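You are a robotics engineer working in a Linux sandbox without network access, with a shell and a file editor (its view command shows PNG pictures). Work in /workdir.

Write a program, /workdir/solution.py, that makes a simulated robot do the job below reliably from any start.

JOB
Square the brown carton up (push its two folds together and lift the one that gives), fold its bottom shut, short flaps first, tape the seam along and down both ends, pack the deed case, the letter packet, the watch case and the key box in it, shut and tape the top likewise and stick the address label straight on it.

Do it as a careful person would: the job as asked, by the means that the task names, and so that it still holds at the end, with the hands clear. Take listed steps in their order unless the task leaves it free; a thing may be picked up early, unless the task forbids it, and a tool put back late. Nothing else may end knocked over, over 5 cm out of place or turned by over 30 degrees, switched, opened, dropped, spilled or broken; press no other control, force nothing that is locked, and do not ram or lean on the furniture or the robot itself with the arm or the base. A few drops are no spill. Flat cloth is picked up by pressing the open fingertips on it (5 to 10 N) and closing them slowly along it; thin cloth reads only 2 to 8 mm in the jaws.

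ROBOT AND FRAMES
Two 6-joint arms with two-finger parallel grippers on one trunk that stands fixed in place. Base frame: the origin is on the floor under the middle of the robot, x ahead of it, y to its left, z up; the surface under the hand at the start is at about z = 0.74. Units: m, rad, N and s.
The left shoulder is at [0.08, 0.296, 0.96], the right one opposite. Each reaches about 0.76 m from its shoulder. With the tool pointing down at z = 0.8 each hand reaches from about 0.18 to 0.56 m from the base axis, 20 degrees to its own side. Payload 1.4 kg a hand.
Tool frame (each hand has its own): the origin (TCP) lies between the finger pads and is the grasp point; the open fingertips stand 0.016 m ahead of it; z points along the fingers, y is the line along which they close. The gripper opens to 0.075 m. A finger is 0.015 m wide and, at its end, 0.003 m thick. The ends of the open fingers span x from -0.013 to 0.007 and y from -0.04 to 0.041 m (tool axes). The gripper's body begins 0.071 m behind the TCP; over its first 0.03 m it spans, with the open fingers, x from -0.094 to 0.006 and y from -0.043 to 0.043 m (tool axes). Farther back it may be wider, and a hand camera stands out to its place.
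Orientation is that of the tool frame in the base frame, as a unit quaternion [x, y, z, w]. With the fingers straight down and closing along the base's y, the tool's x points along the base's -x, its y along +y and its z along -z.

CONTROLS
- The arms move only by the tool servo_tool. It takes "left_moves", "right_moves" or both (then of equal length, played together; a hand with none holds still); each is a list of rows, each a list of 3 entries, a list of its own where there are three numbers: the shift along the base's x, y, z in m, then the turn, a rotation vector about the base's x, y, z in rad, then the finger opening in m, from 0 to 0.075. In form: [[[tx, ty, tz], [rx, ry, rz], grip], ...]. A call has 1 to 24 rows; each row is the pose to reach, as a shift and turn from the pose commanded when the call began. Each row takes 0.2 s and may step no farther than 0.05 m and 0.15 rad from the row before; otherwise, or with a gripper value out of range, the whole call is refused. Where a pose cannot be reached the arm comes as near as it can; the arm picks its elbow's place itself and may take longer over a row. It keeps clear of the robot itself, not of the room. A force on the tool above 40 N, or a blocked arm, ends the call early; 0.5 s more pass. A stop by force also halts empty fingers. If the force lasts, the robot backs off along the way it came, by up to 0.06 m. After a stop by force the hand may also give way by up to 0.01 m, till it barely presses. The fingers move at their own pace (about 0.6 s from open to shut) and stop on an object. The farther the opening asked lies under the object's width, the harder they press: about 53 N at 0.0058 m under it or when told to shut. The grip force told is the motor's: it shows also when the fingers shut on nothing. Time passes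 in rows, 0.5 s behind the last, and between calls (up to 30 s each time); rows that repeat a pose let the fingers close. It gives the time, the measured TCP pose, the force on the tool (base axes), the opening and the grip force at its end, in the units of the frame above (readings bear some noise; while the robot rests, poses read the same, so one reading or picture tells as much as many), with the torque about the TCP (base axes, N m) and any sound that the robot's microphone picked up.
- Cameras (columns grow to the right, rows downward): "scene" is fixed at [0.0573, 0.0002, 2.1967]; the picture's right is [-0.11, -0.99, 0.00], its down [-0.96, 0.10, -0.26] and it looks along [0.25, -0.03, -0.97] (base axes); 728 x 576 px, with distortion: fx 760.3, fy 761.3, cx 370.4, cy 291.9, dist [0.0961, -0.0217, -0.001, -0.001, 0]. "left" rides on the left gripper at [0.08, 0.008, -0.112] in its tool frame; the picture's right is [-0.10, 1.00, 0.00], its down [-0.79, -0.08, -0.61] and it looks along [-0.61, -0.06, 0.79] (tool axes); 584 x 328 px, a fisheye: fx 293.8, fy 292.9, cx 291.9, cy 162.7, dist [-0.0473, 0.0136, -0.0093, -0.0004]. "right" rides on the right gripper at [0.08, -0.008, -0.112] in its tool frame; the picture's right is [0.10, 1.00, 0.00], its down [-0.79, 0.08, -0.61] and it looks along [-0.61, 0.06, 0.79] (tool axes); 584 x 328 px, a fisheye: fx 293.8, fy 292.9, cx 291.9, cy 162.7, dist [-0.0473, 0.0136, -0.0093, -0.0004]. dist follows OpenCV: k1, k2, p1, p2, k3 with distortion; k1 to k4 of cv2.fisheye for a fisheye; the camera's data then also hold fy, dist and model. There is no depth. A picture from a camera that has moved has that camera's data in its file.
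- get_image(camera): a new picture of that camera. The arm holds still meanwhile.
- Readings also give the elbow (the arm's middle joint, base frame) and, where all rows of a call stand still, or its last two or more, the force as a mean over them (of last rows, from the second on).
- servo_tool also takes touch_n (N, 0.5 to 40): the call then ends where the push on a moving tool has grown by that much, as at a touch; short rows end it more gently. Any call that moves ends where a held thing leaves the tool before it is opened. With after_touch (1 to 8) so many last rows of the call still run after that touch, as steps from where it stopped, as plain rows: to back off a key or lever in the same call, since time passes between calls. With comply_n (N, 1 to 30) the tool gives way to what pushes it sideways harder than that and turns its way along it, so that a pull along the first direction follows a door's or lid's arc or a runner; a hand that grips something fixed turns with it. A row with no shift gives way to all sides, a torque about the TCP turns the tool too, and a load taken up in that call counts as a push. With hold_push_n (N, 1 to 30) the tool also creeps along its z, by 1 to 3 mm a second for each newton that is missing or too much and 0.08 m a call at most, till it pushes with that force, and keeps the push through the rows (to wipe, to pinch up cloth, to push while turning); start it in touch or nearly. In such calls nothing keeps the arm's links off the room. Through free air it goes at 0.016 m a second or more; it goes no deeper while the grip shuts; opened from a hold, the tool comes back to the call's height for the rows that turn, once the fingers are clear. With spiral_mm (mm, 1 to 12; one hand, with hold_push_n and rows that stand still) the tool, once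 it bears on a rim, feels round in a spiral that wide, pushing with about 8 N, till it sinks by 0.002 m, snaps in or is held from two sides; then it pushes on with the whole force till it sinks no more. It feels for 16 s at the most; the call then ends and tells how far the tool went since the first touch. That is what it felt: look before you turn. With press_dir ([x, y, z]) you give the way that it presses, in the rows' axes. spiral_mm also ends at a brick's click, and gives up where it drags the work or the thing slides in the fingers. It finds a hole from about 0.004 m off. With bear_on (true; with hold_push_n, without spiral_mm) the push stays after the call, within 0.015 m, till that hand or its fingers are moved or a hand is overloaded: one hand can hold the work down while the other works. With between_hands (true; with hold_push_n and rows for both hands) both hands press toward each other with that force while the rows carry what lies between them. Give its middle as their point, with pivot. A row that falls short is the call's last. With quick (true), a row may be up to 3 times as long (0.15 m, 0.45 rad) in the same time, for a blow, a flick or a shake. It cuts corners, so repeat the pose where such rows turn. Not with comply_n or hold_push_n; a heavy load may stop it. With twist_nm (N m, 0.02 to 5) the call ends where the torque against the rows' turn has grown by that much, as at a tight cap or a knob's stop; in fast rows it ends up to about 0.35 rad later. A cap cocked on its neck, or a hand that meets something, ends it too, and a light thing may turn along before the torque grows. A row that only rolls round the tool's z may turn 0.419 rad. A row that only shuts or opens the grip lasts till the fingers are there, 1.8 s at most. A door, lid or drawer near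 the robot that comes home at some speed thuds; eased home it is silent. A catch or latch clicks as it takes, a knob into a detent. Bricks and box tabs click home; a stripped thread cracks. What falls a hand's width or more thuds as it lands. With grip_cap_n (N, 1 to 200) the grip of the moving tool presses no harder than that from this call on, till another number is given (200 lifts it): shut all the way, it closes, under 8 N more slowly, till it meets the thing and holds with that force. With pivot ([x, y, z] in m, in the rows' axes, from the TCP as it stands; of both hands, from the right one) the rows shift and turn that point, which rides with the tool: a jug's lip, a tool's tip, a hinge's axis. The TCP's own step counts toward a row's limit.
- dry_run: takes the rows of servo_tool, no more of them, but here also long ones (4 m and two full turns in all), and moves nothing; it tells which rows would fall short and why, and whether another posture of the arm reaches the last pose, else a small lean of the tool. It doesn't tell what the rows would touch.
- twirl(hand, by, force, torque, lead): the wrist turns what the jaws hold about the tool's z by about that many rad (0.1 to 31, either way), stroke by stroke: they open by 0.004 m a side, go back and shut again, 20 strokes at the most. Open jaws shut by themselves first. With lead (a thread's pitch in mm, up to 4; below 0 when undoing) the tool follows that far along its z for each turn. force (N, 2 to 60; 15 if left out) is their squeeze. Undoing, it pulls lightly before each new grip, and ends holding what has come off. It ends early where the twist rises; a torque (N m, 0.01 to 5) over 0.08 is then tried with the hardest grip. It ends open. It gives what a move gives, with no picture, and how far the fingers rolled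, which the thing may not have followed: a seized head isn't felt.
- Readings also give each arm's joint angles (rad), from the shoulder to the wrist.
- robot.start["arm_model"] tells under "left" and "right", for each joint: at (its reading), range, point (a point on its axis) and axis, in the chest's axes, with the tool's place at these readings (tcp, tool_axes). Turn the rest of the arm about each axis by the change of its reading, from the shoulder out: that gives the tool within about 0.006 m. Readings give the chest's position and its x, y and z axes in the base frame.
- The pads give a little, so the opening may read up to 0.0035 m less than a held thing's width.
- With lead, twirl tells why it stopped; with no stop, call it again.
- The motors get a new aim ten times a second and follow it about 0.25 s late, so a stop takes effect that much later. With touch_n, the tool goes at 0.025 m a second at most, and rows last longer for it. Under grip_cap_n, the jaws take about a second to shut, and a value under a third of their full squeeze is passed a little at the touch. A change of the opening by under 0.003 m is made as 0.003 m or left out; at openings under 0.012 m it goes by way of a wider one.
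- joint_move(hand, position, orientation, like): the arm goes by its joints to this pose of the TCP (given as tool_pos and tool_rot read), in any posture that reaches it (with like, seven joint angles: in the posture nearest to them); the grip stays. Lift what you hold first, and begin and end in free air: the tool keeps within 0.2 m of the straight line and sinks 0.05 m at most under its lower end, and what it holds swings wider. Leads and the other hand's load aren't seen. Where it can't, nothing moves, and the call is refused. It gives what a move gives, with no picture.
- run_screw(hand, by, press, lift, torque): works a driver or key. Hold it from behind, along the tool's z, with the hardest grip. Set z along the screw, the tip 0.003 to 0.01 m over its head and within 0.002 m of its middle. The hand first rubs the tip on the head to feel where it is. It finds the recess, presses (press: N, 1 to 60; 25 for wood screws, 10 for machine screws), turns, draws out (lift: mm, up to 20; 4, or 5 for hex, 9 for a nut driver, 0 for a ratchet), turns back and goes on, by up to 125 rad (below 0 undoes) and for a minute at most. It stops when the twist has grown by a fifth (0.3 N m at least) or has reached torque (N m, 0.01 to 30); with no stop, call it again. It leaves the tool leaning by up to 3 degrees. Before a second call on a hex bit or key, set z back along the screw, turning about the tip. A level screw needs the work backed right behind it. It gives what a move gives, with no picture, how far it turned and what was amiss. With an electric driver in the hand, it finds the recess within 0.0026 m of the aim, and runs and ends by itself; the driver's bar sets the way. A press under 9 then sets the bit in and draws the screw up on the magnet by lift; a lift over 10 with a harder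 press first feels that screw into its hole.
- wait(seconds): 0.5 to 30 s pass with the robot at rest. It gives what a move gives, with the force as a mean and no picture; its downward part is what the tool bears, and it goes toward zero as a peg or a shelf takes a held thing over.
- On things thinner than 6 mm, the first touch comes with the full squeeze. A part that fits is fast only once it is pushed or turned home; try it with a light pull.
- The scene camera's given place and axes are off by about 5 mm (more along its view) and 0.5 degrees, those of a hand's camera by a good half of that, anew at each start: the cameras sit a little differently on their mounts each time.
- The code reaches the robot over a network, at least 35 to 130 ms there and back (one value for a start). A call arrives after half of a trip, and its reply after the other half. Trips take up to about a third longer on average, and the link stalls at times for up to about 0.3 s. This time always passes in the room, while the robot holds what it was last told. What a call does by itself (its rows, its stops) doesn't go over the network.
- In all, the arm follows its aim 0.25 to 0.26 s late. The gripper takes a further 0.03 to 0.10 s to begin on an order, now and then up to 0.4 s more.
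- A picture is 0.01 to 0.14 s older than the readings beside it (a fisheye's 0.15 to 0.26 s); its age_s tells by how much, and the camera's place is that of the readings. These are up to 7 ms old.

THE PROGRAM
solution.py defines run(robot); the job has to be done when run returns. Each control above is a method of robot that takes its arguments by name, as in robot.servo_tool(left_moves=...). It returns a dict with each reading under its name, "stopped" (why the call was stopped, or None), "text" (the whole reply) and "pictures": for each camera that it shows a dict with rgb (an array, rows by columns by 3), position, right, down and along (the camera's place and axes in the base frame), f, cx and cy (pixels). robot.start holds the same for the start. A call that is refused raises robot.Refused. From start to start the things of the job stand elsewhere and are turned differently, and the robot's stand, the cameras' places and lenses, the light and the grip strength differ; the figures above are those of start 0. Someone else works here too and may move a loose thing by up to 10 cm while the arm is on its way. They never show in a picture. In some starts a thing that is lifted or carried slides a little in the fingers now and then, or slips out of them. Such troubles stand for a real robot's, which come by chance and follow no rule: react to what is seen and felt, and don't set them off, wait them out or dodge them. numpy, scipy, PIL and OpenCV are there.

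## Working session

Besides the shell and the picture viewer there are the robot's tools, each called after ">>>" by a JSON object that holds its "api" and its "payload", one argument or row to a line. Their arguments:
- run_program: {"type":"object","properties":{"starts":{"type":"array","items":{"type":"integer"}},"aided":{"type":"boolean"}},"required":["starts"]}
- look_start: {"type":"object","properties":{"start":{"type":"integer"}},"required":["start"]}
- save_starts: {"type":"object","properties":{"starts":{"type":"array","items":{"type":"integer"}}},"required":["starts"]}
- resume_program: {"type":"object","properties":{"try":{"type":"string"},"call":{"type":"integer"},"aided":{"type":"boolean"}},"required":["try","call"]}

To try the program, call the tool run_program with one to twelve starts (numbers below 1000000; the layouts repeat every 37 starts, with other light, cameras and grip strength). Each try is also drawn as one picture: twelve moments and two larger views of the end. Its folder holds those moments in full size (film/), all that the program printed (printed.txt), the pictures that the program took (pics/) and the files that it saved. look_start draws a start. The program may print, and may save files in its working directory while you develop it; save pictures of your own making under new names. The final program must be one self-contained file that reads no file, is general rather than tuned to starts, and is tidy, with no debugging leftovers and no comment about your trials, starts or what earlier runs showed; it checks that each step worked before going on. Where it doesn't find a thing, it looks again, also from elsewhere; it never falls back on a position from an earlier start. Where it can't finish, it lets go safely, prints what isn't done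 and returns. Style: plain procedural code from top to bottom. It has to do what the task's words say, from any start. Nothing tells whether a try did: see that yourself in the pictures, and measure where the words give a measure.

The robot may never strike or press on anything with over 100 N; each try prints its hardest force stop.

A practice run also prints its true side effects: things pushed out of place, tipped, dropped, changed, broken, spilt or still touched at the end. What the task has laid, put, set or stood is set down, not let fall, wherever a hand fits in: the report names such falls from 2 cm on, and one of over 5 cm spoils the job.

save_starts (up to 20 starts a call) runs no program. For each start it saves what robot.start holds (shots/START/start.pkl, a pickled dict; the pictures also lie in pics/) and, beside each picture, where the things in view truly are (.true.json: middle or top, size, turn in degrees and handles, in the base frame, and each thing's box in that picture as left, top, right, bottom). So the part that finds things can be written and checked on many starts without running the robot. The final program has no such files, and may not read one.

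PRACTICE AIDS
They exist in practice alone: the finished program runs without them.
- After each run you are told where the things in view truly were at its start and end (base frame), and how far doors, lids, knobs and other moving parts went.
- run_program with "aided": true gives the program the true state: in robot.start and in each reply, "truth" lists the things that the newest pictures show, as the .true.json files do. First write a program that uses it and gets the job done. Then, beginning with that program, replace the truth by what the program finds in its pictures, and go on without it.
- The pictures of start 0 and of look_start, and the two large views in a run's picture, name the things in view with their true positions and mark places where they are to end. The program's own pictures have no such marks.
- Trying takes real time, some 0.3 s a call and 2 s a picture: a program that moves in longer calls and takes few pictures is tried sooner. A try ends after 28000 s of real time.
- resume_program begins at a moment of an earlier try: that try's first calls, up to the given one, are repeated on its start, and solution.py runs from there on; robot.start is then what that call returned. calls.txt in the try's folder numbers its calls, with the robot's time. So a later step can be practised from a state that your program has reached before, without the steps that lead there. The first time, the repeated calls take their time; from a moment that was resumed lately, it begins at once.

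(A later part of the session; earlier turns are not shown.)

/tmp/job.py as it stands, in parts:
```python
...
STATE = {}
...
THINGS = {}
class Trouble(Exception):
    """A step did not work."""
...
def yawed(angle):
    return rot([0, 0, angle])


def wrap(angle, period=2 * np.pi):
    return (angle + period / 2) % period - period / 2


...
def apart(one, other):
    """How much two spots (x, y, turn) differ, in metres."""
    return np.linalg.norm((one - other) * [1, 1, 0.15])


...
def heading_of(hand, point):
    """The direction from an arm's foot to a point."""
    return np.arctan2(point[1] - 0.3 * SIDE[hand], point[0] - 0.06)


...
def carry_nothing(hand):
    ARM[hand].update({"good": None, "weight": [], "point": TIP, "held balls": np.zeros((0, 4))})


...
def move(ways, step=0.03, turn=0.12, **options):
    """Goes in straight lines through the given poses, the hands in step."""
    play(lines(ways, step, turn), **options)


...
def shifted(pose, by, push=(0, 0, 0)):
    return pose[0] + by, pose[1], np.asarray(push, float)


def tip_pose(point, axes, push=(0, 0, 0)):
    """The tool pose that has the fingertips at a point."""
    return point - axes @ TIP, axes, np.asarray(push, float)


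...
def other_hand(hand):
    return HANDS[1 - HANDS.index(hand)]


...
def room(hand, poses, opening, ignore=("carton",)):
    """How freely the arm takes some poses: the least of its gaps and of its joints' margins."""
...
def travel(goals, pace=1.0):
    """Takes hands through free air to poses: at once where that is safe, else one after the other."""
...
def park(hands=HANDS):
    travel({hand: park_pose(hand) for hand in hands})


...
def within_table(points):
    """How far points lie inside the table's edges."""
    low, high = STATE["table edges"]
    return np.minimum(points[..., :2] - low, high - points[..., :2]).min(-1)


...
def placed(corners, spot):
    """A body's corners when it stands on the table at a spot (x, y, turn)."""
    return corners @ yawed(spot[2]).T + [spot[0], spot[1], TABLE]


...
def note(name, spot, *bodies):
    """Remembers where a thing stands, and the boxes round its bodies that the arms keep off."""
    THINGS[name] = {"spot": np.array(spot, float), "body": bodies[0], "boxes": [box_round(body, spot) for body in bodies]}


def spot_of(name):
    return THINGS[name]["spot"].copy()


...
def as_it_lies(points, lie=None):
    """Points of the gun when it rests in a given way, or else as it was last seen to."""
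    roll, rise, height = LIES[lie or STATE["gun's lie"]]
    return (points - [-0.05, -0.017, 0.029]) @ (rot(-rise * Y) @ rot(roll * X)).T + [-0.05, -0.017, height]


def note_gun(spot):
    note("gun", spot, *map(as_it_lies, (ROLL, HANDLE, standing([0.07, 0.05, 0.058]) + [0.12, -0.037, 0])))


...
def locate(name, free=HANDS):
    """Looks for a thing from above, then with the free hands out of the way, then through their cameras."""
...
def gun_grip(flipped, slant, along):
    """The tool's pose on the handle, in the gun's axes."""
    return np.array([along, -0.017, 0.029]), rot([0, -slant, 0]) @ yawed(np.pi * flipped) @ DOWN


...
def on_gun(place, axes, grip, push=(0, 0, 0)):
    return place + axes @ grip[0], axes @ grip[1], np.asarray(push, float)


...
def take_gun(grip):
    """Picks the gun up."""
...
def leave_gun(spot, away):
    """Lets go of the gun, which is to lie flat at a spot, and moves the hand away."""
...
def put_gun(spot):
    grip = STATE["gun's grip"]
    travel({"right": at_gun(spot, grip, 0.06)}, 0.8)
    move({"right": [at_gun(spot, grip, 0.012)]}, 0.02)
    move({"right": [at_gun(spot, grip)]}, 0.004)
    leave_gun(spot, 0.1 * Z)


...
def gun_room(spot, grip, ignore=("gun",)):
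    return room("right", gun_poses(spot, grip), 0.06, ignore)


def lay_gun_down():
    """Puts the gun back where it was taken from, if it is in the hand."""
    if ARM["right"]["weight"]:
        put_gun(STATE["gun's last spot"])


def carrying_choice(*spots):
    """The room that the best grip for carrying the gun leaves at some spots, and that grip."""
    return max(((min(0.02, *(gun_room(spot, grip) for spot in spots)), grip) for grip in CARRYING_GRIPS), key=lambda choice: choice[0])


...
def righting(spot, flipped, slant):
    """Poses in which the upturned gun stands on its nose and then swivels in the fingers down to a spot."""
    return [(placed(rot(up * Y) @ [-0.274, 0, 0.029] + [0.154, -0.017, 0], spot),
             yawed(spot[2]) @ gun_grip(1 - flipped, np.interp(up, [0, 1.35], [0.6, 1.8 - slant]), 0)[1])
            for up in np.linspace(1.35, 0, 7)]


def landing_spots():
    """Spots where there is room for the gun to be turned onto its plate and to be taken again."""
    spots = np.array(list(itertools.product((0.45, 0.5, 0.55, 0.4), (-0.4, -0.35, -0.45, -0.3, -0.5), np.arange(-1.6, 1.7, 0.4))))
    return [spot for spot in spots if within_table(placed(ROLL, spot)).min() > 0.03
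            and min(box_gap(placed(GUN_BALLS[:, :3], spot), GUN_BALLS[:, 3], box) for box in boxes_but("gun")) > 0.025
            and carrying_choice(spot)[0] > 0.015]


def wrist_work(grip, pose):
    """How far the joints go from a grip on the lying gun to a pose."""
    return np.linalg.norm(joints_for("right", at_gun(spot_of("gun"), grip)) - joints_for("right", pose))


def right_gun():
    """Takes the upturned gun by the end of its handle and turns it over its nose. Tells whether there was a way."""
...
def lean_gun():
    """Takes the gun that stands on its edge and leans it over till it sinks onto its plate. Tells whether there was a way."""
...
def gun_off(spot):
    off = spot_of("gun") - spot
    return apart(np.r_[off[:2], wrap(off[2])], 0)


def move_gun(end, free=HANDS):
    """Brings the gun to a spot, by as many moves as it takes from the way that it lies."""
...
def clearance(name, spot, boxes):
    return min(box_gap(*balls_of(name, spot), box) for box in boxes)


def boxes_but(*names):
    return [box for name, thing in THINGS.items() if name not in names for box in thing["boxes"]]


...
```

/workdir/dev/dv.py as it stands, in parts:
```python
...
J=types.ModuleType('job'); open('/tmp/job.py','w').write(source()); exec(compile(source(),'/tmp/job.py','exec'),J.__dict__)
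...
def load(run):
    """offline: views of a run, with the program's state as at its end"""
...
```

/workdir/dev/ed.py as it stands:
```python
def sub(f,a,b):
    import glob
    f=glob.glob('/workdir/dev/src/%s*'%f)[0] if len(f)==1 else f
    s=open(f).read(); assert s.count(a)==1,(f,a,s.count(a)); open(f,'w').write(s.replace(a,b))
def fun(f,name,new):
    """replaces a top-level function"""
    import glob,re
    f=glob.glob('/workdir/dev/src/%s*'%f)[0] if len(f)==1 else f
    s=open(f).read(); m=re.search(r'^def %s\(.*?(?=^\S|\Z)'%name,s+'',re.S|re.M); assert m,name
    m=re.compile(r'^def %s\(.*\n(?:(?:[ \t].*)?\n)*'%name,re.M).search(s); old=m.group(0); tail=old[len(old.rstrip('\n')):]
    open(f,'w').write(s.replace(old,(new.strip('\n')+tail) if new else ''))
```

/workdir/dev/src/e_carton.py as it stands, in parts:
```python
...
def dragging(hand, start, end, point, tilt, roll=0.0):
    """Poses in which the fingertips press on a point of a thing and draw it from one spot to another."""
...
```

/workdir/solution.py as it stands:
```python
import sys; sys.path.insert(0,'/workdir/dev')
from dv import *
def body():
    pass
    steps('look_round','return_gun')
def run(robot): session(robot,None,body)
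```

```bash
cd /workdir && sed -n 100,150p dev/src/e_carton.py; sed -n 183,196p dev/src/e_carton.py; sed -n 1,81p dev/src/g_tape.py; sed -n 156,330p dev/src/g_tape.py
```

```text
            return
        drag({hand: max((dragging(hand, start, goal, points[hand] + x * X, tilt) for tilt in (0, 0.3, 0.55) for x in (-0.04, 0.04)),
                        key=lambda way: min(0.02, room(hand, way, 0.03))) for hand in HANDS})
    raise Trouble("the flat carton did not slide")


def fingertip_way(hand, frames, half, force, stance):
    """A hand's poses as it comes to a wall, bears on it through some frames (middle, axes) and leaves it."""
    s, (lean, tilt) = SIDE[hand], stance
    tool = rot([0, -tilt, 0]) @ rot([-s * lean, 0, 0]) @ DOWN @ yawed(-s * 0.1)

    def at(frame, push, gap=0.0, above=0.0):
        out = s * frame[1][:, 1]
        return tip_pose(frame[0] + out * (half + 0.003 + gap) + above * Z, frame[1] @ tool, -push * out)

    first, last = frames[0], frames[-1]
    return ([at(first, 0, 0.03, 0.04), at(first, 0, 0.015), at(first, 0), at(first, 3)] + [at(frame, force) for frame in frames]
            + [at(last, 0), at(last, 0, 0.015), at(last, 0, 0.03, 0.04)])


def carry_carton(ways, end, body):
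    """Takes the carton between both hands' shut fingers, by the roomiest of each hand's ways, to a spot."""
    ways = {hand: max(some, key=lambda way: min(0.015, room(hand, way[::2] + way[-1:], 0))) for hand, some in ways.items()}
    set_opening(HANDS, 0)
    travel({hand: ways[hand][0] for hand in HANDS})
    expect_carton()
    move(ways, 0.01, 0.07)
    note("carton", end, body)
    locate_carton(body)


def tipping(start, end, heights, toward):
    """Ways for a quarter turn of the carton away from the robot. Its middle has these heights before and after,
    and it is held so far toward the robot that its own weight turns it too."""
    def at(spot, share, above=0.0):
        angle = share * np.pi / 2
        up = heights[0] * np.cos(angle) + (heights[1] + toward) * np.sin(angle) + above
        return placed(np.array([-toward * np.cos(angle), 0, up]), spot), yawed(spot[2]) @ rot(0.3 * share * Y)

    frames = [at(start, 0)] + [at(start, share, 0.025) for share in np.linspace(0, 1, 7)] + [at(end, 1, 0.015), at(end, 1)]
    return {hand: [fingertip_way(hand, frames, HALF[1], 5.5, (0.5, 0.25))] for hand in HANDS}


def turning(start, end, height):
    """Ways for sliding the upright carton from one spot to another."""
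    quarters = round((start[2] + end[2]) / np.pi)
    frames = [(placed(height * Z, spot), yawed(spot[2] - quarters * np.pi / 2)) for spot in np.linspace(start, end, 7)]
    stances = list(itertools.product((0.55, 0.3), (0.85, 1.05, 0.5, 1.2, 0.1)))
    return {hand: [fingertip_way(hand, frames, HALF[1 + quarters % 2], 8, stance) for stance in stances] for hand in HANDS}


def tip_upright(spot):
    """Tips the carton over at a spot, and sets it on the work spot."""
    for _ in range(5):
        quarters = STATE["quarters"] = quarters_tipped(STATE["quarters"])
        if quarters == 2:
            return
        start = spot_of("carton")
        start[2] = wrap(start[2], np.pi)
        end, heights, toward = ((spot, (0.131, 0.083), 0.05), (STATE["work spot"], (0.083, 0.0526), 0.033))[quarters]
        carry_carton(tipping(start, end, heights, toward), end, TIPPED[quarters + 1][0])
        STATE["quarters"] += 1
    raise Trouble("the carton does not tip over")




# ---------------------------------------------------------------- the tape gun
# Its axes as it lies on the table: x from the handle to the nose, z up; the origin is under its middle.

ROLLER = np.array([0.142, -0.049, 0.027])
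RING = np.array([(0.033 + 0.034 * np.cos(a), 0.009 + 0.034 * np.sin(a), 0.057) for a in np.arange(36) * np.pi / 18])
GUN_BALLS = np.array([(x, -0.017, 0.029, 0.019) for x in (-0.14, -0.11, -0.08)]
                     + [(0.033 + 0.03 * np.cos(a), 0.007 + 0.03 * np.sin(a), 0.031, 0.03) for a in np.arange(6) * 1.047]
                     + [(0.095, -0.03, 0.031, 0.028), (0.128, -0.036, 0.031, 0.028)])


def gun_grip(flipped, slant, along):
    """The tool's pose on the handle, in the gun's axes."""
    return np.array([along, -0.017, 0.029]), rot([0, -slant, 0]) @ yawed(np.pi * flipped) @ DOWN


TAPING_GRIP = (1, 0.2, -0.038)
CARRYING_GRIPS = [gun_grip(flipped, slant, 0.035 * slant - 0.065)
                  for flipped, slant in ((0, 0.4), (0, 0.2), (0, 0), (0, 0.6), (1, 0.2), (1, -0.1), (1, -0.4))]


def on_gun(place, axes, grip, push=(0, 0, 0)):
    return place + axes @ grip[0], axes @ grip[1], np.asarray(push, float)


def at_gun(spot, grip, above=0.0):
    return on_gun(placed(above * Z, spot), yawed(spot[2]), grip)


def carry_gun(grip):
    """Tells the right arm what it holds."""
    def seen(points):
        return (as_it_lies(points) - grip[0]) @ grip[1]

    STATE["gun's grip"] = grip
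    ARM["right"].update({"weight": [(seen(np.array([0.022, 0.004, 0.032])), -4.5 * Z)], "point": seen(ROLLER),
                         "held balls": np.column_stack([seen(GUN_BALLS[:, :3]), GUN_BALLS[:, 3]])})


def gun_poses(spot, grip):
    """From where the hand's camera sees the lying gun, down to the grip."""
    pose = at_gun(spot, grip)
    return [shifted(pose, 0.12 * Z + 0.035 * (pose[1] + yawed(spot[2])) @ X), shifted(pose, 0.07 * Z), pose]


def take_gun(grip):
    """Picks the gun up."""
    set_opening(["right"], 0.06)
    travel({"right": gun_poses(spot_of("gun"), grip)[0]})
    expect("right", "gun")
    poses = gun_poses(spot_of("gun"), grip)
    move({"right": poses[1:]}, 0.02)
    set_opening(["right"], 0)
    if abs(opening_of("right") + 0.001 - np.ptp(as_it_lies(HANDLE)[:, 1])) > 0.005:
        raise Trouble("the gun's handle is not between the fingers")
    STATE["gun's last spot"] = THINGS.pop("gun")["spot"]
    STATE.setdefault("gun's home", STATE["gun's last spot"])
    carry_gun(grip)
    move({"right": [shifted(poses[2], 0.06 * Z)]}, 0.02)


def leave_gun(spot, away):
    """Lets go of the gun, which is to lie flat at a spot, and moves the hand away."""
    pose = ARM["right"]["aim"][:2]
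    carry_nothing("right")
    play({"right": [pose]})
    set_opening(["right"], 0.06, grip_cap_n=200)
    move({"right": [shifted(pose, away)]})
    STATE["gun's lie"] = "flat"
    note_gun(spot)


def put_gun(spot):
    grip = STATE["gun's grip"]
    travel({"right": at_gun(spot, grip, 0.06)}, 0.8)
    move({"right": [at_gun(spot, grip, 0.012)]}, 0.02)
    move({"right": [at_gun(spot, grip)]}, 0.004)
    leave_gun(spot, 0.1 * Z)


def gun_room(spot, grip, ignore=("gun",)):
    return room("right", gun_poses(spot, grip), 0.06, ignore)


def lay_gun_down():
    """Puts the gun back where it was taken from, if it is in the hand."""
    if ARM["right"]["weight"]:
        put_gun(STATE["gun's last spot"])


def carrying_choice(*spots):
    """The room that the best grip for carrying the gun leaves at some spots, and that grip."""
    return max(((min(0.02, *(gun_room(spot, grip) for spot in spots)), grip) for grip in CARRYING_GRIPS), key=lambda choice: choice[0])


def swing_gun():
    """Draws the gun nearer if its handle is far off, or else pushes the handle round to where it can be gripped."""
    start = spot_of("gun")
    off = wrap(start[2] - heading_of("right", start))
    if np.linalg.norm(placed(-0.1 * X, start)[:2] - [0.06, -0.3]) > 0.58 and draw_near("gun", ["right"]):
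        return

    def at(turn, gap, above):
        point = placed(0.045 * X + yawed(turn) @ [-lever, np.sign(by) * gap - 0.017, above], start)
        return tip_pose(point, yawed(heading_of("right", point)) @ rot(-tilt * Y) @ DOWN)

    for by, lever, tilt in itertools.product(np.sign(off) * np.array([-0.9, -0.5, 0.5]), (0.16, 0.125), (0.2, 0.5, 0.8)):
        way = [at(0, 0.05, 0.08), at(0, 0.05, 0.022)] + [at(turn, 0.02, 0.022) for turn in np.linspace(0, by, 5)] + [at(by, 0.035, 0.08)]
        safe = within_table(placed(-0.06 * by * Y, start)) > min(0.08, within_table(start))
        if safe and min(room("right", way[:2], 0, ()), room("right", way, 0, ["gun"])) > 0:
            drag({"right": way}, 0)
            return
    raise Trouble("the gun lies out of reach")


def righting(spot, flipped, slant):
    """Poses in which the upturned gun stands on its nose and then swivels in the fingers down to a spot."""
    return [(placed(rot(up * Y) @ [-0.274, 0, 0.029] + [0.154, -0.017, 0], spot),
             yawed(spot[2]) @ gun_grip(1 - flipped, np.interp(up, [0, 1.35], [0.6, 1.8 - slant]), 0)[1])
            for up in np.linspace(1.35, 0, 7)]


def landing_spots():
    """Spots where there is room for the gun to be turned onto its plate and to be taken again."""
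    spots = np.array(list(itertools.product((0.45, 0.5, 0.55, 0.4), (-0.4, -0.35, -0.45, -0.3, -0.5), np.arange(-1.6, 1.7, 0.4))))
    return [spot for spot in spots if within_table(placed(ROLL, spot)).min() > 0.03
            and min(box_gap(placed(GUN_BALLS[:, :3], spot), GUN_BALLS[:, 3], box) for box in boxes_but("gun")) > 0.025
            and carrying_choice(spot)[0] > 0.015]


def wrist_work(grip, pose):
    """How far the joints go from a grip on the lying gun to a pose."""
    return np.linalg.norm(joints_for("right", at_gun(spot_of("gun"), grip)) - joints_for("right", pose))


def right_gun():
    """Takes the upturned gun by the end of its handle and turns it over its nose. Tells whether there was a way."""
    grips = [grip for grip in ((1, 0.4), (0, 0.7), (0, 0.4), (1, 0), (0, 0), (1, -0.4))
             if gun_room(spot_of("gun"), gun_grip(*grip, -0.12)) > 0.005]
    choices = [(gun_grip(*grip, -0.12), righting(end, *grip), end) for grip, end in itertools.product(grips, landing_spots())]
    choices = [choice for choice in choices if room("right", choice[1], 0.06, ["gun"]) > 0.01]
    if choices:
        grip, poses, end = min(choices, key=lambda choice: wrist_work(choice[0], choice[1][0]))
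        take_gun(grip)
        travel({"right": shifted(poses[0], 0.03 * Z)}, 0.7)
        move({"right": poses[:1]}, 0.01)
        carry_nothing("right")
        move({"right": poses[1:]}, 0.012, grip_cap_n=15)
        leave_gun(end, 0.1 * Z)
    return bool(choices)


def lean_gun():
    """Takes the gun that stands on its edge and leans it over till it sinks onto its plate. Tells whether there was a way."""
    side = np.sign(LIES[STATE["gun's lie"]][0])
    lean, edge = rot(-0.8 * side * X), (0.021 * side - 0.017) * Y
    grips = [(as_it_lies(place), axes) for place, axes in CARRYING_GRIPS]
    grips = [grip for grip in grips if gun_room(spot_of("gun"), grip) > -0.005]
    choices = [(grip, on_gun(placed(edge - lean @ edge + [0, -0.075 * side, 0.004], end), yawed(end[2]) @ lean, grip), end)
               for grip, end in itertools.product(grips, landing_spots())]
    choices = [choice for choice in choices if room("right", [choice[1]], 0.06, ["gun"]) > 0.02]
    if choices:
        grip, pose, end = min(choices, key=lambda choice: wrist_work(*choice[:2]))
        take_gun(grip)
        travel({"right": shifted(pose, 0.05 * Z)}, 0.7)
        move({"right": [pose]}, 0.008)
        leave_gun(end, 0.02 * Z - 0.08 * pose[1] @ Z)
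    return bool(choices)


def gun_off(spot):
    off = spot_of("gun") - spot
    return apart(np.r_[off[:2], wrap(off[2])], 0)


def move_gun(end, free=HANDS):
    """Brings the gun to a spot, by as many moves as it takes from the way that it lies."""
    for _ in range(7):
        lay_gun_down()
        park(free)
        locate("gun", free)
        if STATE["gun's lie"] != "flat":
            if not (right_gun() if STATE["gun's lie"] == "upturned" else lean_gun()):
                swing_gun()
            continue
        if gun_off(end) < 0.025:
            return
        for goal in (end, STATE["gun's stand"]):
            freedom, grip = carrying_choice(spot_of("gun"), goal)
            if freedom > -0.003:
                take_gun(grip)
                put_gun(goal)
                break
        else:
            swing_gun()
    raise Trouble("the gun does not lie where it was put")


def hold_seam(height):
    locate_carton(tube(height))
    top = top_of(height)
    set_opening(["left"], 0.05)
    travel({"left": astride_seam(top, 0 * Z, 0.04, 0.1)})
    expect_carton()
    move({"left": [astride_seam(top, 0 * Z, 0.01), astride_seam(top, -10 * Z)]}, 0.01)
    STATE["seam held"] = True


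def strip_lies(height):
    """Whether tape shows along the seam and on the right end wall."""
    park(["left"])
    locate_carton(tube(height))
    return tape_on_end(0, height - 0.025) and share_of(look("scene"), "tape", *top_of(height), (0.008, 0.09)) > 0.6


def tape_once(height):
    """Lays one strip, unless it is seen to lie already, and puts the gun down."""
    if STATE["seam held"]:
        play({"left": [astride_seam(top_of(height), STATE["holding push"])]})
    lay_gun_down()
    if "gun" not in THINGS or gun_off(STATE["gun's stand"]) > 0.07:
        move_gun(STATE["gun's stand"], ["right"])
    if not STATE["seam held"]:
        if STATE["strip begun"] and strip_lies(height):
            return
        hold_seam(height)
    locate_carton(partial(tube, height), [np.pi / 2], ["right"])
    top, grip = top_of(height), gun_grip(*TAPING_GRIP)
    locate("gun", ["right"])
    if STATE["gun's lie"] != "flat" or gun_room(spot_of("gun"), grip) < 0.005:
        move_gun(STATE["gun's stand"], ["right"])
    take_gun(grip)
    travel({"right": rolling(top, grip, -0.185, -0.025, 0, 0 * Y)}, 0.8)
    carry_gun(grip_as_seen())
    STATE["strip begun"] = True
    lay_strip(top)
    lay_gun_down()
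    if not strip_lies(height):
        raise Trouble("the tape does not lie as it should")


def tape_seam(height):
    """A strip begins low on one end wall and runs along the seam; the carton is turned about for a second one."""
    STATE.update({"seam held": True, "strip begun": False})
    persist(tape_once, height, free=["right"], tries=7)
    persist(turn_to, STATE["work spot"] + np.pi * Z, height)
    STATE["strip begun"] = False
    persist(tape_once, height, free=["right"], tries=7)
```

```bash
cd /workdir && sed -n '/# tape1/,$p' runs/159_start176/log.txt | cut -c1-200; python3 dev/at.py 159_start176 335 400 3 0.7
```

```text
# tape1 t290
  carton t291 88 [ 0.406  0.003 -0.02 ] 1.00 [ 1.659  1.144 15.559 27.115] true ([0.404, 0.005, 0.916], -92.0) lb 90 rb 99 fb 90 bb 90 lt -1
  find gun scene [ 0.304 -0.428  0.692] 0.49 err None
  find gun right [ 0.3   -0.43   0.734] 0.74 err (array([ 1., -3.]), 1)
  grip (array([ 0.226, -0.032, -0.   ,  0.002]), np.float64(0.937799043062201), 1254)
  roll (-0.148, -0.052) err 2 1 4 true x  [-0.7, -0.8, -4.8] False
  roll (-0.135, -0.052) err 2 -1 5 true x  [0.1, -8.1, -3.4] True
  roll (-0.135, -0.014) err 3 2 5 true x  [0.4, -6.7, -5.5] True
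  grip (array([ 0.224, -0.032, -0.001,  0.002]), np.float64(0.9508064516129032), 1240)
  roll (-0.103, 0.012) err -2 3 -1 true x  [-0.4, -1.7, 6.8] True
  roll (-0.012, 0.012) err 1 -4 0 true x  [0.6, -2.6, 5.1] True
  roll (0.105, 0.012) err 0 2 1 true x  [-0.3, -2.1, 5.4] True
   NOTE t346 heard: snap
   STOP t349 row 11 (right hand): the held thing left the tool 597 put_gun:1510 travel:391 send:229 l [ 2. -0. -1.] F[0.1, 0.4, -0.6]<-[1.2, 0.3, 0.2] r* [  70. -287.  -53.] F[-0.5, -0.7, -0.9]<-[0.4,
   NOTE t349 heard: thud
  !! t349 tape_once a thing has slipped out of the right hand tape_once:1746 lay_gun_down:1597 put_gun:1510 travel:391 send:240
  find gun scene [ 0.46  -0.39   0.883] 0.56 err (array([5., 8.]), 0)
  !! t357 tape_once the gun lies out of reach tape_once:1731 move_gun:1704 swing_gun:1622
  find gun scene [ 0.46  -0.39   0.884] 0.55 err (array([5., 8.]), 0)
  !! t363 tape_once the gun lies out of reach tape_once:1731 move_gun:1704 swing_gun:1622
  find gun scene [ 0.46  -0.39   0.885] 0.56 err (array([5., 8.]), 0)
  !! t370 tape_once the gun lies out of reach tape_once:1731 move_gun:1704 swing_gun:1622
  find gun scene [ 0.46  -0.39   0.882] 0.57 err (array([5., 8.]), 0)
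  !! t375 tape_once the gun lies out of reach tape_once:1731 move_gun:1704 swing_gun:1622
  find gun scene [ 0.46  -0.39   0.883] 0.56 err (array([5., 8.]), 0)
  !! t381 tape_once the gun lies out of reach tape_once:1731 move_gun:1704 swing_gun:1622
  find gun scene [ 0.46  -0.39   0.884] 0.56 err (array([5., 8.]), 0)
  !! t387 tape_once the gun lies out of reach tape_once:1731 move_gun:1704 swing_gun:1622
FAILED t387 Trouble('the gun lies out of reach') body:5 steps:243 tape_seam:1754 tape_once:1731 move_gun:1704 swing_gun:1622
end C [0.319, 0.015, 0.871] yaw -90.0 tilt 90 | I [0.401, 0.015, 0.916]
50 50
246_scene 357 | 251_scene 363 | 256_scene 370 | 261_scene 376 | 266_scene 381 | 271_scene 387 | 272_scene 387 | 
```

View /workdir/runs/159_start176/pics/272_scene.png

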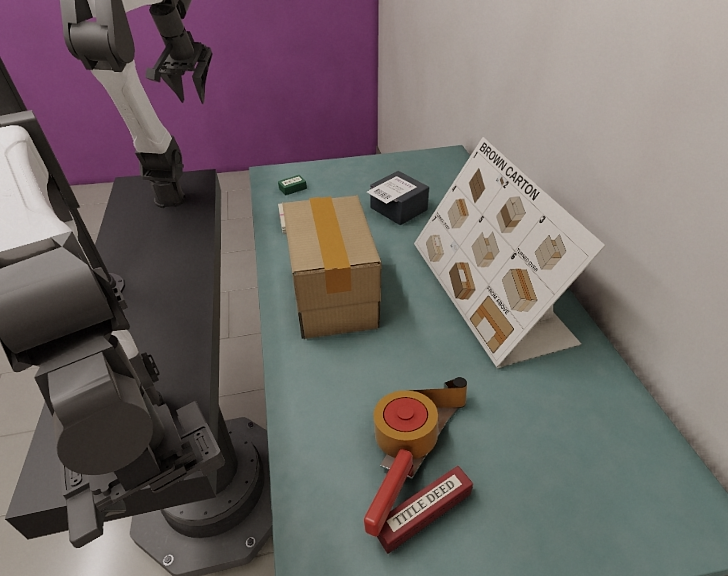

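```bash
cd /workdir && cat > /tmp/t1.py <<'E'
import sys; sys.path.insert(0,'/workdir/dev')
from dv import *
V,LG=load('159_start176')
print(J.STATE["gun's lie"],J.STATE["gun's stand"],J.STATE["seam held"],{n:t['spot'] for n,t in J.THINGS.items()})
s=J.spot_of('gun')
print([(g,round(J.gun_room(s,J.gun_grip(*g,-.12)),3)) for g in ((1, 0.4), (0, 0.7), (0, 0.4), (1, 0), (0, 0), (1, -0.4))])
print(J.landing_spots())
E
python3 /tmp/t1.py
```

```text
flat [ 0.3   -0.435  0.7  ] False {'poster': array([ 0.668, -0.033,  0.077]), 'carton': array([ 0.406,  0.003, -0.02 ]), 'deed case': array([ 0.462, -0.481,  0.181]), 'watch case': array([0.448, 0.289, 0.118]), 'key box': array([0.358, 0.482, 0.479]), 'feeder': array([0.609, 0.304, 0.552]), 'letter packet': array([0.34 , 0.325, 1.59 ]), 'gun': array([ 0.46 , -0.39 ,  0.884])}
[((1, 0.4), np.float64(-0.001)), ((0, 0.7), np.float64(-0.005)), ((0, 0.4), np.float64(-0.005)), ((1, 0), np.float64(0.002)), ((0, 0), np.float64(-0.009)), ((1, -0.4), np.float64(-0.0))]
[array([ 0.45, -0.35, -0.  ]), array([ 0.45, -0.35,  0.4 ]), array([ 0.45, -0.3 , -0.4 ]), array([ 0.45, -0.3 , -0.  ]), array([ 0.45, -0.3 ,  0.4 ]), array([ 0.45, -0.3 ,  0.8 ]), array([ 0.5 , -0.35, -0.  ]), array([ 0.5 , -0.35,  0.4 ]), array([ 0.5, -0.3, -0.4]), array([ 0.5, -0.3, -0. ]), array([ 0.5, -0.3,  0.4]), array([ 0.5, -0.3,  0.8]), array([ 0.55, -0.35, -0.8 ]), array([ 0.55, -0.35, -0.4 ]), array([ 0.55, -0.35, -0.  ]), array([ 0.55, -0.35,  0.4 ]), array([ 0.55, -0.3 , -0.8 ]), array([ 0.55, -0.3 , -0.4 ]), array([ 0.55, -0.3 , -0.  ]), array([ 0.4 , -0.35, -0.  ]), array([ 0.4 , -0.35,  0.4 ]), array([ 0.4 , -0.35,  0.8 ]), array([ 0.4, -0.3, -0.4]), array([ 0.4, -0.3, -0. ]), array([ 0.4, -0.3,  0.4]), array([ 0.4, -0.3,  0.8])]
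```

```bash
cd /workdir && cat > dev/gunmc.py <<'E'
"""kinematic check of move_gun from random landings"""
import sys,time; sys.path.insert(0,'/workdir/dev')
import types,glob,pickle,copy,numpy as np
np.set_printoptions(precision=3,suppress=True,linewidth=170)
J=types.ModuleType('job'); exec(''.join(open(f).read() for f in sorted(glob.glob('/workdir/dev/src/*.py'))),J.__dict__)
acts=[]
for n in('park','locate','travel','move','play','set_opening','expect'): setattr(J,n,lambda *a,**k:None)
J.opening_of=lambda h:np.ptp(J.as_it_lies(J.HANDLE)[:,1])
tg=J.take_gun; J.take_gun=lambda g:(acts.append(sys._getframe(1).f_code.co_name[:4]),tg(g))
def drag(ways,*a):
    f=sys._getframe(1); l=f.f_locals
    if 'by' in l:
        s=l['start']; p=J.placed(.045*J.X,s); e=np.r_[(p-J.yawed(s[2]+l['by'])@J.X*.045)[:2],s[2]+l['by']]; J.note_gun(e); acts.append('swing%+.1f'%l['by'])
    else:
        J.note_gun(l['end']) if l['name']=='gun' else J.note(l['name'],l['end'],J.THINGS[l['name']]['body']); acts.append('draw '+l['name'][:3])
J.drag=drag
rng=np.random.default_rng(int(sys.argv[2]) if sys.argv[2:] else 0); cks=sorted(glob.glob('/workdir/dev/ck/1[45]*_bottom.pkl')); bad=0; N=int(sys.argv[1]); lens=[]
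for i in range(N):
    ck=cks[rng.integers(len(cks))]; a,b,c,t=pickle.load(open(ck,'rb')); J.STATE.clear(); J.STATE.update(a); J.ARM.update(b); J.THINGS.clear(); J.THINGS.update(c)
    J.STATE["gun's lie"]=lie=str(rng.choice(list(J.LIES),p=[.55,.25,.1,.1]))
    while 1:
        s=np.array([rng.uniform(.28,.6),rng.uniform(-.58,-.2),rng.normal(.8,1.)]); J.note_gun(s)
        if J.within_table(J.placed(J.ROLL.mean(0),s))>.03 and J.clearance('gun',s,J.boxes_but('gun'))>-.006: break
    acts.clear()
    try: J.move_gun(J.STATE["gun's stand"],['right']); lens.append(len(acts))
    except J.Trouble as e:
        bad+=1; print(i,ck[16:23],lie,s,str(e)[8:20],acts,[n[:4] for n,t in J.THINGS.items() if n!='gun' and J.clearance('gun',J.spot_of('gun'),t['boxes'])<.03])
print(bad,N,np.bincount(lens))
E
time python3 dev/gunmc.py 100 | cut -c1-200
```

```text
2 153_153 on its back [ 0.281 -0.254  0.581] lies out of  [] []
3 159_172 upturned [ 0.336 -0.252  0.484] lies out of  [] []
5 150_147 upturned [ 0.394 -0.363  2.314] lies out of  [] ['deed']
10 150_178 on its belly [ 0.44  -0.418  2.622] does not lie ['swing+0.5', 'swing-0.5', 'swing+0.5', 'swing-0.5', 'swing+0.5', 'swing-0.5', 'swing+0.5'] []
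15 153_153 on its belly [ 0.46  -0.482 -0.627] lies out of  [] ['deed']
27 158_164 flat [ 0.339 -0.214 -0.164] lies out of  [] []
33 159_171 upturned [ 0.416 -0.357 -0.634] lies out of  [] []
37 150_178 upturned [ 0.37  -0.508  2.03 ] lies out of  [] ['deed']
39 153_154 flat [ 0.336 -0.324  0.243] lies out of  [] []
42 158_159 upturned [ 0.284 -0.309  0.46 ] lies out of  [] []
43 148_142 upturned [ 0.476 -0.552 -0.904] lies out of  ['swing-0.5'] ['deed']
45 153_154 upturned [ 0.509 -0.238 -0.729] lies out of  ['swing-0.5'] ['cart']
46 150_147 on its back [ 0.341 -0.209  2.798] lies out of  ['swing+0.5'] ['cart']
65 150_147 upturned [ 0.595 -0.417  0.455] lies out of  ['swing-0.5'] ['deed']
70 148_141 upturned [ 0.546 -0.481  1.143] lies out of  [] ['deed']
73 153_151 upturned [ 0.462 -0.238 -0.777] lies out of  [] ['cart']
75 150_178 upturned [ 0.287 -0.438 -0.742] lies out of  [] []
86 153_155 on its back [ 0.424 -0.247 -0.962] lies out of  [] ['cart']
93 153_151 on its back [ 0.285 -0.307  0.194] lies out of  [] []
96 159_171 flat [ 0.336 -0.29   0.164] lies out of  [] []
20 100 [ 0 52 25  1  2]
real	0m22.643s
user	0m22.713s
sys	0m0.068s
```

```bash
cd /workdir && sed -n 73,92p dev/src/e_carton.py && cat dev/ed.py && python3 - <<'E'
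import sys; sys.path.insert(0,'/workdir/dev')
from ed import *
fun('h','draw_near','''def draw_to(hand, name, end):
    """Drags a loose thing to a spot with the fingertips on its top. Tells whether there was a way."""
    spot, body = spot_of(name), THINGS[name]["body"]
    if within_table(end) < 0.045 or clearance(name, end, boxes_but(name)) < 0.012:
        return False
    for tilt, roll in [posture for posture in DRAWING_POSTURES if end[2] == spot[2] or not posture[1]]:
        way = dragging(hand, spot, end, np.r_[body.mean(0)[:2], body[:, 2].max()], tilt, roll)
        if room(hand, way, 0.015, [name]) > 0.005:
            drag({hand: way}, 0 if roll else 0.015)
            return True
    return False


def draw_near(name):
    """Draws one of the goods toward the nearer arm and turns it to point that way. Tells whether there was a way."""
    spot = spot_of(name)
    hand = HANDS[int(spot[1] < 0)]
    heading = heading_of(hand, spot)

    def gain(end):
        return (spot - end) @ yawed(heading) @ X + 0.07 * abs(end[2] - spot[2]) + min(0.15, within_table(end))

    strokes = itertools.product((0.1, 0.06, 0.03, 0.015), (1, 0.7, 0.4, 0), (0, 0.5, -0.5, 1, -1))
    ends = [spot - length * yawed(heading + aside) @ X - share * wrap(spot[2] - heading, np.pi) * Z for length, share, aside in strokes]
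    park([other_hand(hand)])
    return any(draw_to(hand, name, end) for end in sorted(ends, key=gain, reverse=True))
''')
fun('g','swing_gun','''def swung(spot, by):
    """The gun's spot after a turn about its roll."""
    return spot + (yawed(spot[2]) - yawed(spot[2] + by)) @ X * 0.045 + by * Z


def swing_gun(end):
    """Pushes the gun's handle round till it points as at a spot. Tells whether there was a way."""
    start = spot_of("gun")
    by = end[2] - start[2]

    def at(turn, gap, above):
        point = placed(np.array([-lever, np.sign(by) * gap - 0.017, above]), swung(start, turn))
        return tip_pose(point, yawed(heading_of("right", point)) @ rot(-tilt * Y) @ DOWN)

    for lever, tilt in itertools.product((0.115, 0.08), (0.2, 0.5, 0.8, -0.15)):
        way = [at(0, 0.05, 0.08), at(0, 0.05, 0.022)] + [at(turn, 0.02, 0.022) for turn in np.linspace(0, by, 5)] + [at(by, 0.035, 0.08)]
        safe = within_table(placed(-0.06 * by * Y, start)) > min(0.08, within_table(start))
        if safe and min(room("right", way[:2], 0, ()), room("right", way, 0, ["gun"])) > 0:
            drag({"right": way}, 0)
            return True
    return False


def nudge_gun(grips):
    """Swings or drags the gun toward a spot that leaves room for one of some grips."""
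    def gain(end):
        free = min(0.015, max(gun_room(end, grip) for grip in grips), clearance("gun", end, boxes_but("gun")) + 0.005)
        return free - 0.05 * gun_off(end, [0.47, -0.38, 0.6])

    start = spot_of("gun")
    ends = [swung(start, by) for by in (-0.9, -0.5, 0.5, 0.9)]
    ends += [start + length * yawed(heading) @ X for length in (0.05, 0.1) for heading in np.arange(12) * np.pi / 6]
    for end in sorted(ends, key=gain, reverse=True):
        if draw_to("right", "gun", end) if end[2] == start[2] else swing_gun(end):
            return
    raise Trouble("the gun lies out of reach")
''')
fun('g','right_gun','''def right_gun():
    """Takes the upturned gun by the end of its handle and turns it over its nose, or else gives it more room."""
    holds = [(1, 0.4), (0, 0.7), (0, 0.4), (1, 0), (0, 0), (1, -0.4)]
    free = [hold for hold in holds if gun_room(spot_of("gun"), gun_grip(*hold, -0.12)) > 0.005]
    choices = [(gun_grip(*hold, -0.12), righting(end, *hold), end) for hold, end in itertools.product(free, landing_spots())]
    choices = [choice for choice in choices if room("right", choice[1], 0.06, ["gun"]) > 0.01]
    if not choices:
        return nudge_gun([gun_grip(*hold, -0.12) for hold in holds])
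    grip, poses, end = min(choices, key=lambda choice: wrist_work(choice[0], choice[1][0]))
    take_gun(grip)
    travel({"right": shifted(poses[0], 0.03 * Z)}, 0.7)
    move({"right": poses[:1]}, 0.01)
    carry_nothing("right")
    move({"right": poses[1:]}, 0.012, grip_cap_n=15)
    leave_gun(end, 0.1 * Z)
''')
fun('g','lean_gun','''def lean_gun():
    """Takes the gun that stands on its edge and leans it over till it sinks onto its plate, or else gives it more room."""
    side = np.sign(LIES[STATE["gun's lie"]][0])
    lean, edge = rot(-0.8 * side * X), (0.021 * side - 0.017) * Y
    grips = [(as_it_lies(place), axes) for place, axes in CARRYING_GRIPS]
    free = [grip for grip in grips if gun_room(spot_of("gun"), grip) > -0.005]
    choices = [(grip, on_gun(placed(edge - lean @ edge + [0, -0.075 * side, 0.004], end), yawed(end[2]) @ lean, grip), end)
               for grip, end in itertools.product(free, landing_spots())]
    choices = [choice for choice in choices if room("right", [choice[1]], 0.06, ["gun"]) > 0.02]
    if not choices:
        return nudge_gun(grips)
    grip, pose, end = min(choices, key=lambda choice: wrist_work(*choice[:2]))
    take_gun(grip)
    travel({"right": shifted(pose, 0.05 * Z)}, 0.7)
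    move({"right": [pose]}, 0.008)
    leave_gun(end, 0.02 * Z - 0.08 * pose[1] @ Z)


def shift_gun(end):
    """Carries the flat gun to a spot or, failing that, to its stand, or else gives it more room."""
    for goal in (end, STATE["gun's stand"]):
        freedom, grip = carrying_choice(spot_of("gun"), goal)
        if freedom > -0.003:
            take_gun(grip)
            return put_gun(goal)
    nudge_gun(CARRYING_GRIPS)
''')
fun('g','gun_off','''def gun_off(spot, other):
    off = spot - other
    return apart(np.r_[off[:2], wrap(off[2])], 0)
''')
fun('g','move_gun','''def move_gun(end, free=HANDS):
    """Brings the gun to a spot, by as many moves as it takes from the way that it lies."""
    for _ in range(7):
        lay_gun_down()
        park(free)
        locate("gun", free)
        if STATE["gun's lie"] == "upturned":
            right_gun()
        elif STATE["gun's lie"] != "flat":
            lean_gun()
        elif gun_off(spot_of("gun"), end) > 0.025:
            shift_gun(end)
        else:
            return
    raise Trouble("the gun does not lie where it was put")
''')
sub('g','''gun_off(STATE["gun's stand"]) > 0.07''','''gun_off(spot_of("gun"), STATE["gun's stand"]) > 0.07''')
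E
grep -n "gun_off\|draw_near" dev/src/*.py dev/*.py | cut -c1-120; time python3 dev/gunmc.py 200 | cut -c1-200
```

```text
def dragging(hand, start, end, point, tilt, roll=0.0):
    """Poses in which the fingertips press on a point of a thing and draw it from one spot to another."""
    middle, way = placed(point, (start + end) / 2), placed(point, end) - placed(point, start)
    heading = heading_of(hand, middle) - (start[2] + end[2]) / 2

    def at(spot, above, push=(0, 0, 0)):
        tip = placed(point + (above + 0.007 * np.sin(tilt)) * Z, spot)
        return tip_pose(tip, yawed(spot[2] + heading) @ rot([0, -tilt, 0]) @ DOWN @ yawed(roll), push)

    pull = 2 * way / (np.linalg.norm(way) + 0.01) - 6 * Z
    return ([at(start, 0.05), at(start, 0.004), at(start, 0, -6 * Z)] + [at(spot, 0, pull) for spot in np.linspace(start, end, 4)]
            + [at(end, 0, -6 * Z), at(end, 0.004), at(end, 0.05)])


def drag(ways, opening=0.03):
    set_opening(ways, opening)
    travel({hand: way[0] for hand, way in ways.items()})
    move(ways, 0.012, 0.08)


def sub(f,a,b):
    import glob
    f=glob.glob('/workdir/dev/src/%s*'%f)[0] if len(f)==1 else f
    s=open(f).read(); assert s.count(a)==1,(f,a,s.count(a)); open(f,'w').write(s.replace(a,b))
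def fun(f,name,new):
    """replaces a top-level function"""
    import glob,re
    f=glob.glob('/workdir/dev/src/%s*'%f)[0] if len(f)==1 else f
    s=open(f).read(); m=re.search(r'^def %s\(.*?(?=^\S|\Z)'%name,s+'',re.S|re.M); assert m,name
    m=re.compile(r'^def %s\(.*\n(?:(?:[ \t].*)?\n)*'%name,re.M).search(s); old=m.group(0); tail=old[len(old.rstrip('\n')):]
    open(f,'w').write(s.replace(old,(new.strip('\n')+tail) if new else ''))
dev/src/g_tape.py:198:        return free - 0.05 * gun_off(end, [0.47, -0.38, 0.6])
dev/src/g_tape.py:274:def gun_off(spot, other):
dev/src/g_tape.py:289:        elif gun_off(spot_of("gun"), end) > 0.025:
dev/src/g_tape.py:318:    if "gun" not in THINGS or gun_off(spot_of("gun"), STATE["gun's stand"]) > 0.07:
dev/src/h_goods.py:173:def draw_near(name):
dev/src/h_goods.py:203:        if choices[0][0] > 0.007 or strokes == 3 or not draw_near(name):
dev/dv.py:274:@wrapper('draw_near')
10 150_178 on its belly [ 0.44  -0.418  2.622] does not lie ['draw gun', 'draw gun', 'draw gun', 'draw gun', 'draw gun', 'draw gun', 'draw gun'] []
23 150_147 upturned [ 0.303 -0.39   3.596] does not lie ['swing-0.9', 'draw gun', 'swing-0.5', 'draw gun', 'swing-0.9', 'righ', 'shif'] []
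43 148_142 upturned [ 0.476 -0.552 -0.904] does not lie ['draw gun', 'swing+0.9', 'draw gun', 'draw gun', 'draw gun', 'draw gun', 'draw gun'] ['deed']
46 150_147 on its back [ 0.341 -0.209  2.798] does not lie ['swing-0.5', 'draw gun', 'draw gun', 'draw gun', 'draw gun', 'draw gun', 'draw gun'] []
65 150_147 upturned [ 0.595 -0.417  0.455] does not lie ['draw gun', 'draw gun', 'draw gun', 'draw gun', 'draw gun', 'draw gun', 'draw gun'] []
127 148_139 upturned [ 0.305 -0.54  -0.33 ] does not lie ['draw gun', 'draw gun', 'draw gun', 'draw gun', 'draw gun', 'draw gun', 'draw gun'] ['deed']
170 153_150 upturned [ 0.366 -0.312 -0.527] does not lie ['draw gun', 'draw gun', 'draw gun', 'draw gun', 'draw gun', 'draw gun', 'draw gun'] ['deed']
189 148_137 upturned [ 0.289 -0.501 -1.136] does not lie ['draw gun', 'swing+0.5', 'draw gun', 'draw gun', 'draw gun', 'draw gun', 'draw gun'] []
194 150_147 on its back [ 0.388 -0.327  0.998] does not lie ['swing-0.5', 'draw gun', 'draw gun', 'draw gun', 'draw gun', 'draw gun', 'draw gun'] ['deed']
9 200 [ 0 95 69 17  6  3  1]
real	1m7.309s
user	1m7.357s
sys	0m0.088s
```

```bash
cd /workdir && cat > /tmp/t1.py <<'E'
import sys; sys.argv=['',0]
exec(open('/workdir/dev/gunmc.py').read())
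holds = [(1, 0.4), (0, 0.7), (0, 0.4), (1, 0), (0, 0), (1, -0.4)]
for ck in cks:
    a,b,c,t=pickle.load(open(ck,'rb')); J.STATE.clear(); J.STATE.update(a); J.ARM.update(b); J.THINGS.clear(); J.THINGS.update(c)
    t0=time.time(); S=J.landing_spots(); t0=time.time()-t0
    n=[int(sum(J.room('right',J.righting(e,*h),.06,['gun'])>.01 for e in S)) for h in holds]
    if min(n)<3: print(ck[16:23],len(S),n,'%.1fs'%t0,[(k[:3],t['spot']) for k,t in J.THINGS.items() if k in J.GOODS and t['spot'][1]<0],J.STATE['table edges'][0])
print(len(cks))
E
python3 /tmp/t1.py
```

```text
0 0 []
144_131 42 [20, 1, 0, 17, 0, 0] 0.2s [('dee', array([ 0.396, -0.471, -0.687]))] [ 0.186 -0.642]
144_132 19 [9, 1, 0, 8, 0, 0] 0.1s [('dee', array([ 0.419, -0.42 , -1.253]))] [ 0.294 -0.595]
144_134 50 [25, 2, 0, 13, 0, 0] 0.2s [('dee', array([ 0.623, -0.478, -0.824]))] [ 0.334 -0.597]
144_135 69 [38, 1, 0, 23, 0, 0] 0.3s [('dee', array([ 0.54 , -0.525,  0.249]))] [ 0.277 -0.597]
144_136 58 [32, 2, 0, 16, 0, 0] 0.3s [('dee', array([ 0.621, -0.494, -1.27 ])), ('key', array([ 0.723, -0.056, -1.296]))] [ 0.348 -0.693]
148_137 46 [23, 0, 0, 18, 0, 0] 0.2s [('dee', array([ 0.425, -0.549, -0.969]))] [ 0.179 -0.688]
148_139 28 [19, 0, 0, 15, 0, 0] 0.1s [('dee', array([ 0.461, -0.486,  0.187]))] [ 0.233 -0.643]
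148_140 82 [44, 0, 0, 32, 0, 0] 0.4s [('dee', array([ 0.408, -0.561, -0.521]))] [ 0.182 -0.701]
148_141 45 [23, 0, 0, 19, 0, 0] 0.2s [('dee', array([ 0.433, -0.504, -0.896]))] [ 0.225 -0.65 ]
148_142 14 [10, 0, 0, 5, 0, 0] 0.1s [('dee', array([ 0.524, -0.443, -0.161]))] [ 0.277 -0.638]
148_143 35 [17, 1, 0, 14, 0, 0] 0.2s [('dee', array([ 0.366, -0.46 , -0.515]))] [ 0.178 -0.646]
148_144 75 [43, 1, 0, 34, 0, 0] 0.3s [('dee', array([ 0.368, -0.52 , -0.054]))] [ 0.231 -0.75 ]
150_147 1 [1, 0, 0, 0, 0, 0] 0.0s [('dee', array([ 0.515, -0.4  , -0.673]))] [ 0.237 -0.548]
150_148 69 [39, 1, 0, 28, 0, 0] 0.3s [('dee', array([ 0.383, -0.522,  0.18 ]))] [ 0.235 -0.655]
150_173 16 [7, 1, 0, 2, 0, 0] 0.1s [('dee', array([ 0.618, -0.494, -1.267])), ('key', array([ 0.39 , -0.425, -1.937]))] [ 0.34  -0.695]
150_175 21 [11, 0, 0, 9, 0, 0] 0.1s [('dee', array([ 0.39 , -0.4  ,  1.034]))] [ 0.329 -0.543]
150_178 88 [46, 1, 0, 29, 0, 0] 0.4s [('dee', array([ 0.515, -0.575, -0.112]))] [ 0.228 -0.637]
150_207 9 [4, 0, 0, 3, 0, 0] 0.1s [('dee', array([ 0.422, -0.407,  1.044]))] [ 0.185 -0.547]
153_149 28 [15, 1, 0, 6, 0, 0] 0.2s [('dee', array([ 0.565, -0.416, -0.27 ]))] [ 0.278 -0.647]
153_150 60 [26, 3, 0, 7, 0, 0] 0.3s [('dee', array([ 0.577, -0.465, -1.553]))] [ 0.283 -0.646]
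153_151 71 [38, 3, 0, 18, 0, 0] 0.4s [('dee', array([ 0.526, -0.529,  0.792]))] [ 0.282 -0.691]
153_152 31 [19, 0, 0, 15, 0, 0] 0.2s [('dee', array([ 0.49 , -0.5  , -0.892]))] [ 0.282 -0.695]
153_153 83 [48, 1, 0, 37, 0, 0] 0.4s [('dee', array([ 0.333, -0.486, -0.343]))] [ 0.182 -0.648]
153_154 62 [36, 1, 0, 21, 0, 0] 0.3s [('dee', array([ 0.504, -0.524,  0.382]))] [ 0.276 -0.692]
153_155 32 [22, 0, 0, 15, 0, 0] 0.2s [('dee', array([ 0.54 , -0.475,  0.262]))] [ 0.323 -0.589]
153_156 29 [12, 1, 0, 3, 0, 0] 0.1s [('dee', array([ 0.634, -0.352,  0.1  ]))] [ 0.329 -0.539]
158_157 166 [98, 6, 0, 61, 0, 0] 0.8s [] [ 0.28  -0.692]
158_159 37 [15, 2, 0, 3, 0, 0] 0.2s [('dee', array([ 0.565, -0.425,  0.982]))] [ 0.273 -0.586]
158_160 68 [38, 1, 0, 24, 0, 0] 0.3s [('dee', array([ 0.517, -0.563, -0.717]))] [ 0.243 -0.74 ]
158_162 140 [82, 3, 0, 53, 0, 0] 0.7s [('dee', array([ 0.29 , -0.55 ,  1.398]))] [ 0.231 -0.683]
158_163 15 [10, 1, 0, 8, 0, 0] 0.1s [('dee', array([ 0.415, -0.4  ,  0.714]))] [ 0.334 -0.586]
158_164 10 [5, 0, 0, 5, 0, 0] 0.1s [('dee', array([ 0.451, -0.43 ,  0.182]))] [ 0.187 -0.592]
158_165 59 [28, 0, 0, 20, 0, 0] 0.3s [('dee', array([ 0.444, -0.554, -0.453]))] [ 0.191 -0.74 ]
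159_158 44 [26, 1, 0, 18, 0, 0] 0.2s [('dee', array([ 0.326, -0.364,  0.168]))] [ 0.189 -0.543]
159_162 74 [33, 3, 0, 9, 0, 0] 0.4s [('dee', array([ 0.465, -0.625,  0.605])), ('key', array([ 0.64 , -0.425,  0.598]))] [ 0.233 -0.687]
159_167 5 [2, 0, 0, 1, 0, 0] 0.1s [('dee', array([ 0.482, -0.442, -1.201]))] [ 0.227 -0.593]
159_168 59 [32, 0, 0, 22, 0, 0] 0.3s [('dee', array([ 0.49 , -0.55 , -0.677]))] [ 0.177 -0.647]
159_171 58 [32, 2, 0, 13, 0, 0] 0.3s [('dee', array([ 0.624, -0.468, -0.816]))] [ 0.331 -0.589]
159_172 69 [38, 1, 0, 23, 0, 0] 0.3s [('dee', array([ 0.54 , -0.525,  0.26 ]))] [ 0.281 -0.596]
159_174 100 [51, 3, 0, 34, 0, 0] 0.5s [('dee', array([ 0.44 , -0.65 , -0.207]))] [ 0.185 -0.691]
159_176 26 [16, 0, 0, 13, 0, 0] 0.1s [('dee', array([ 0.462, -0.481,  0.181]))] [ 0.238 -0.652]
41
```

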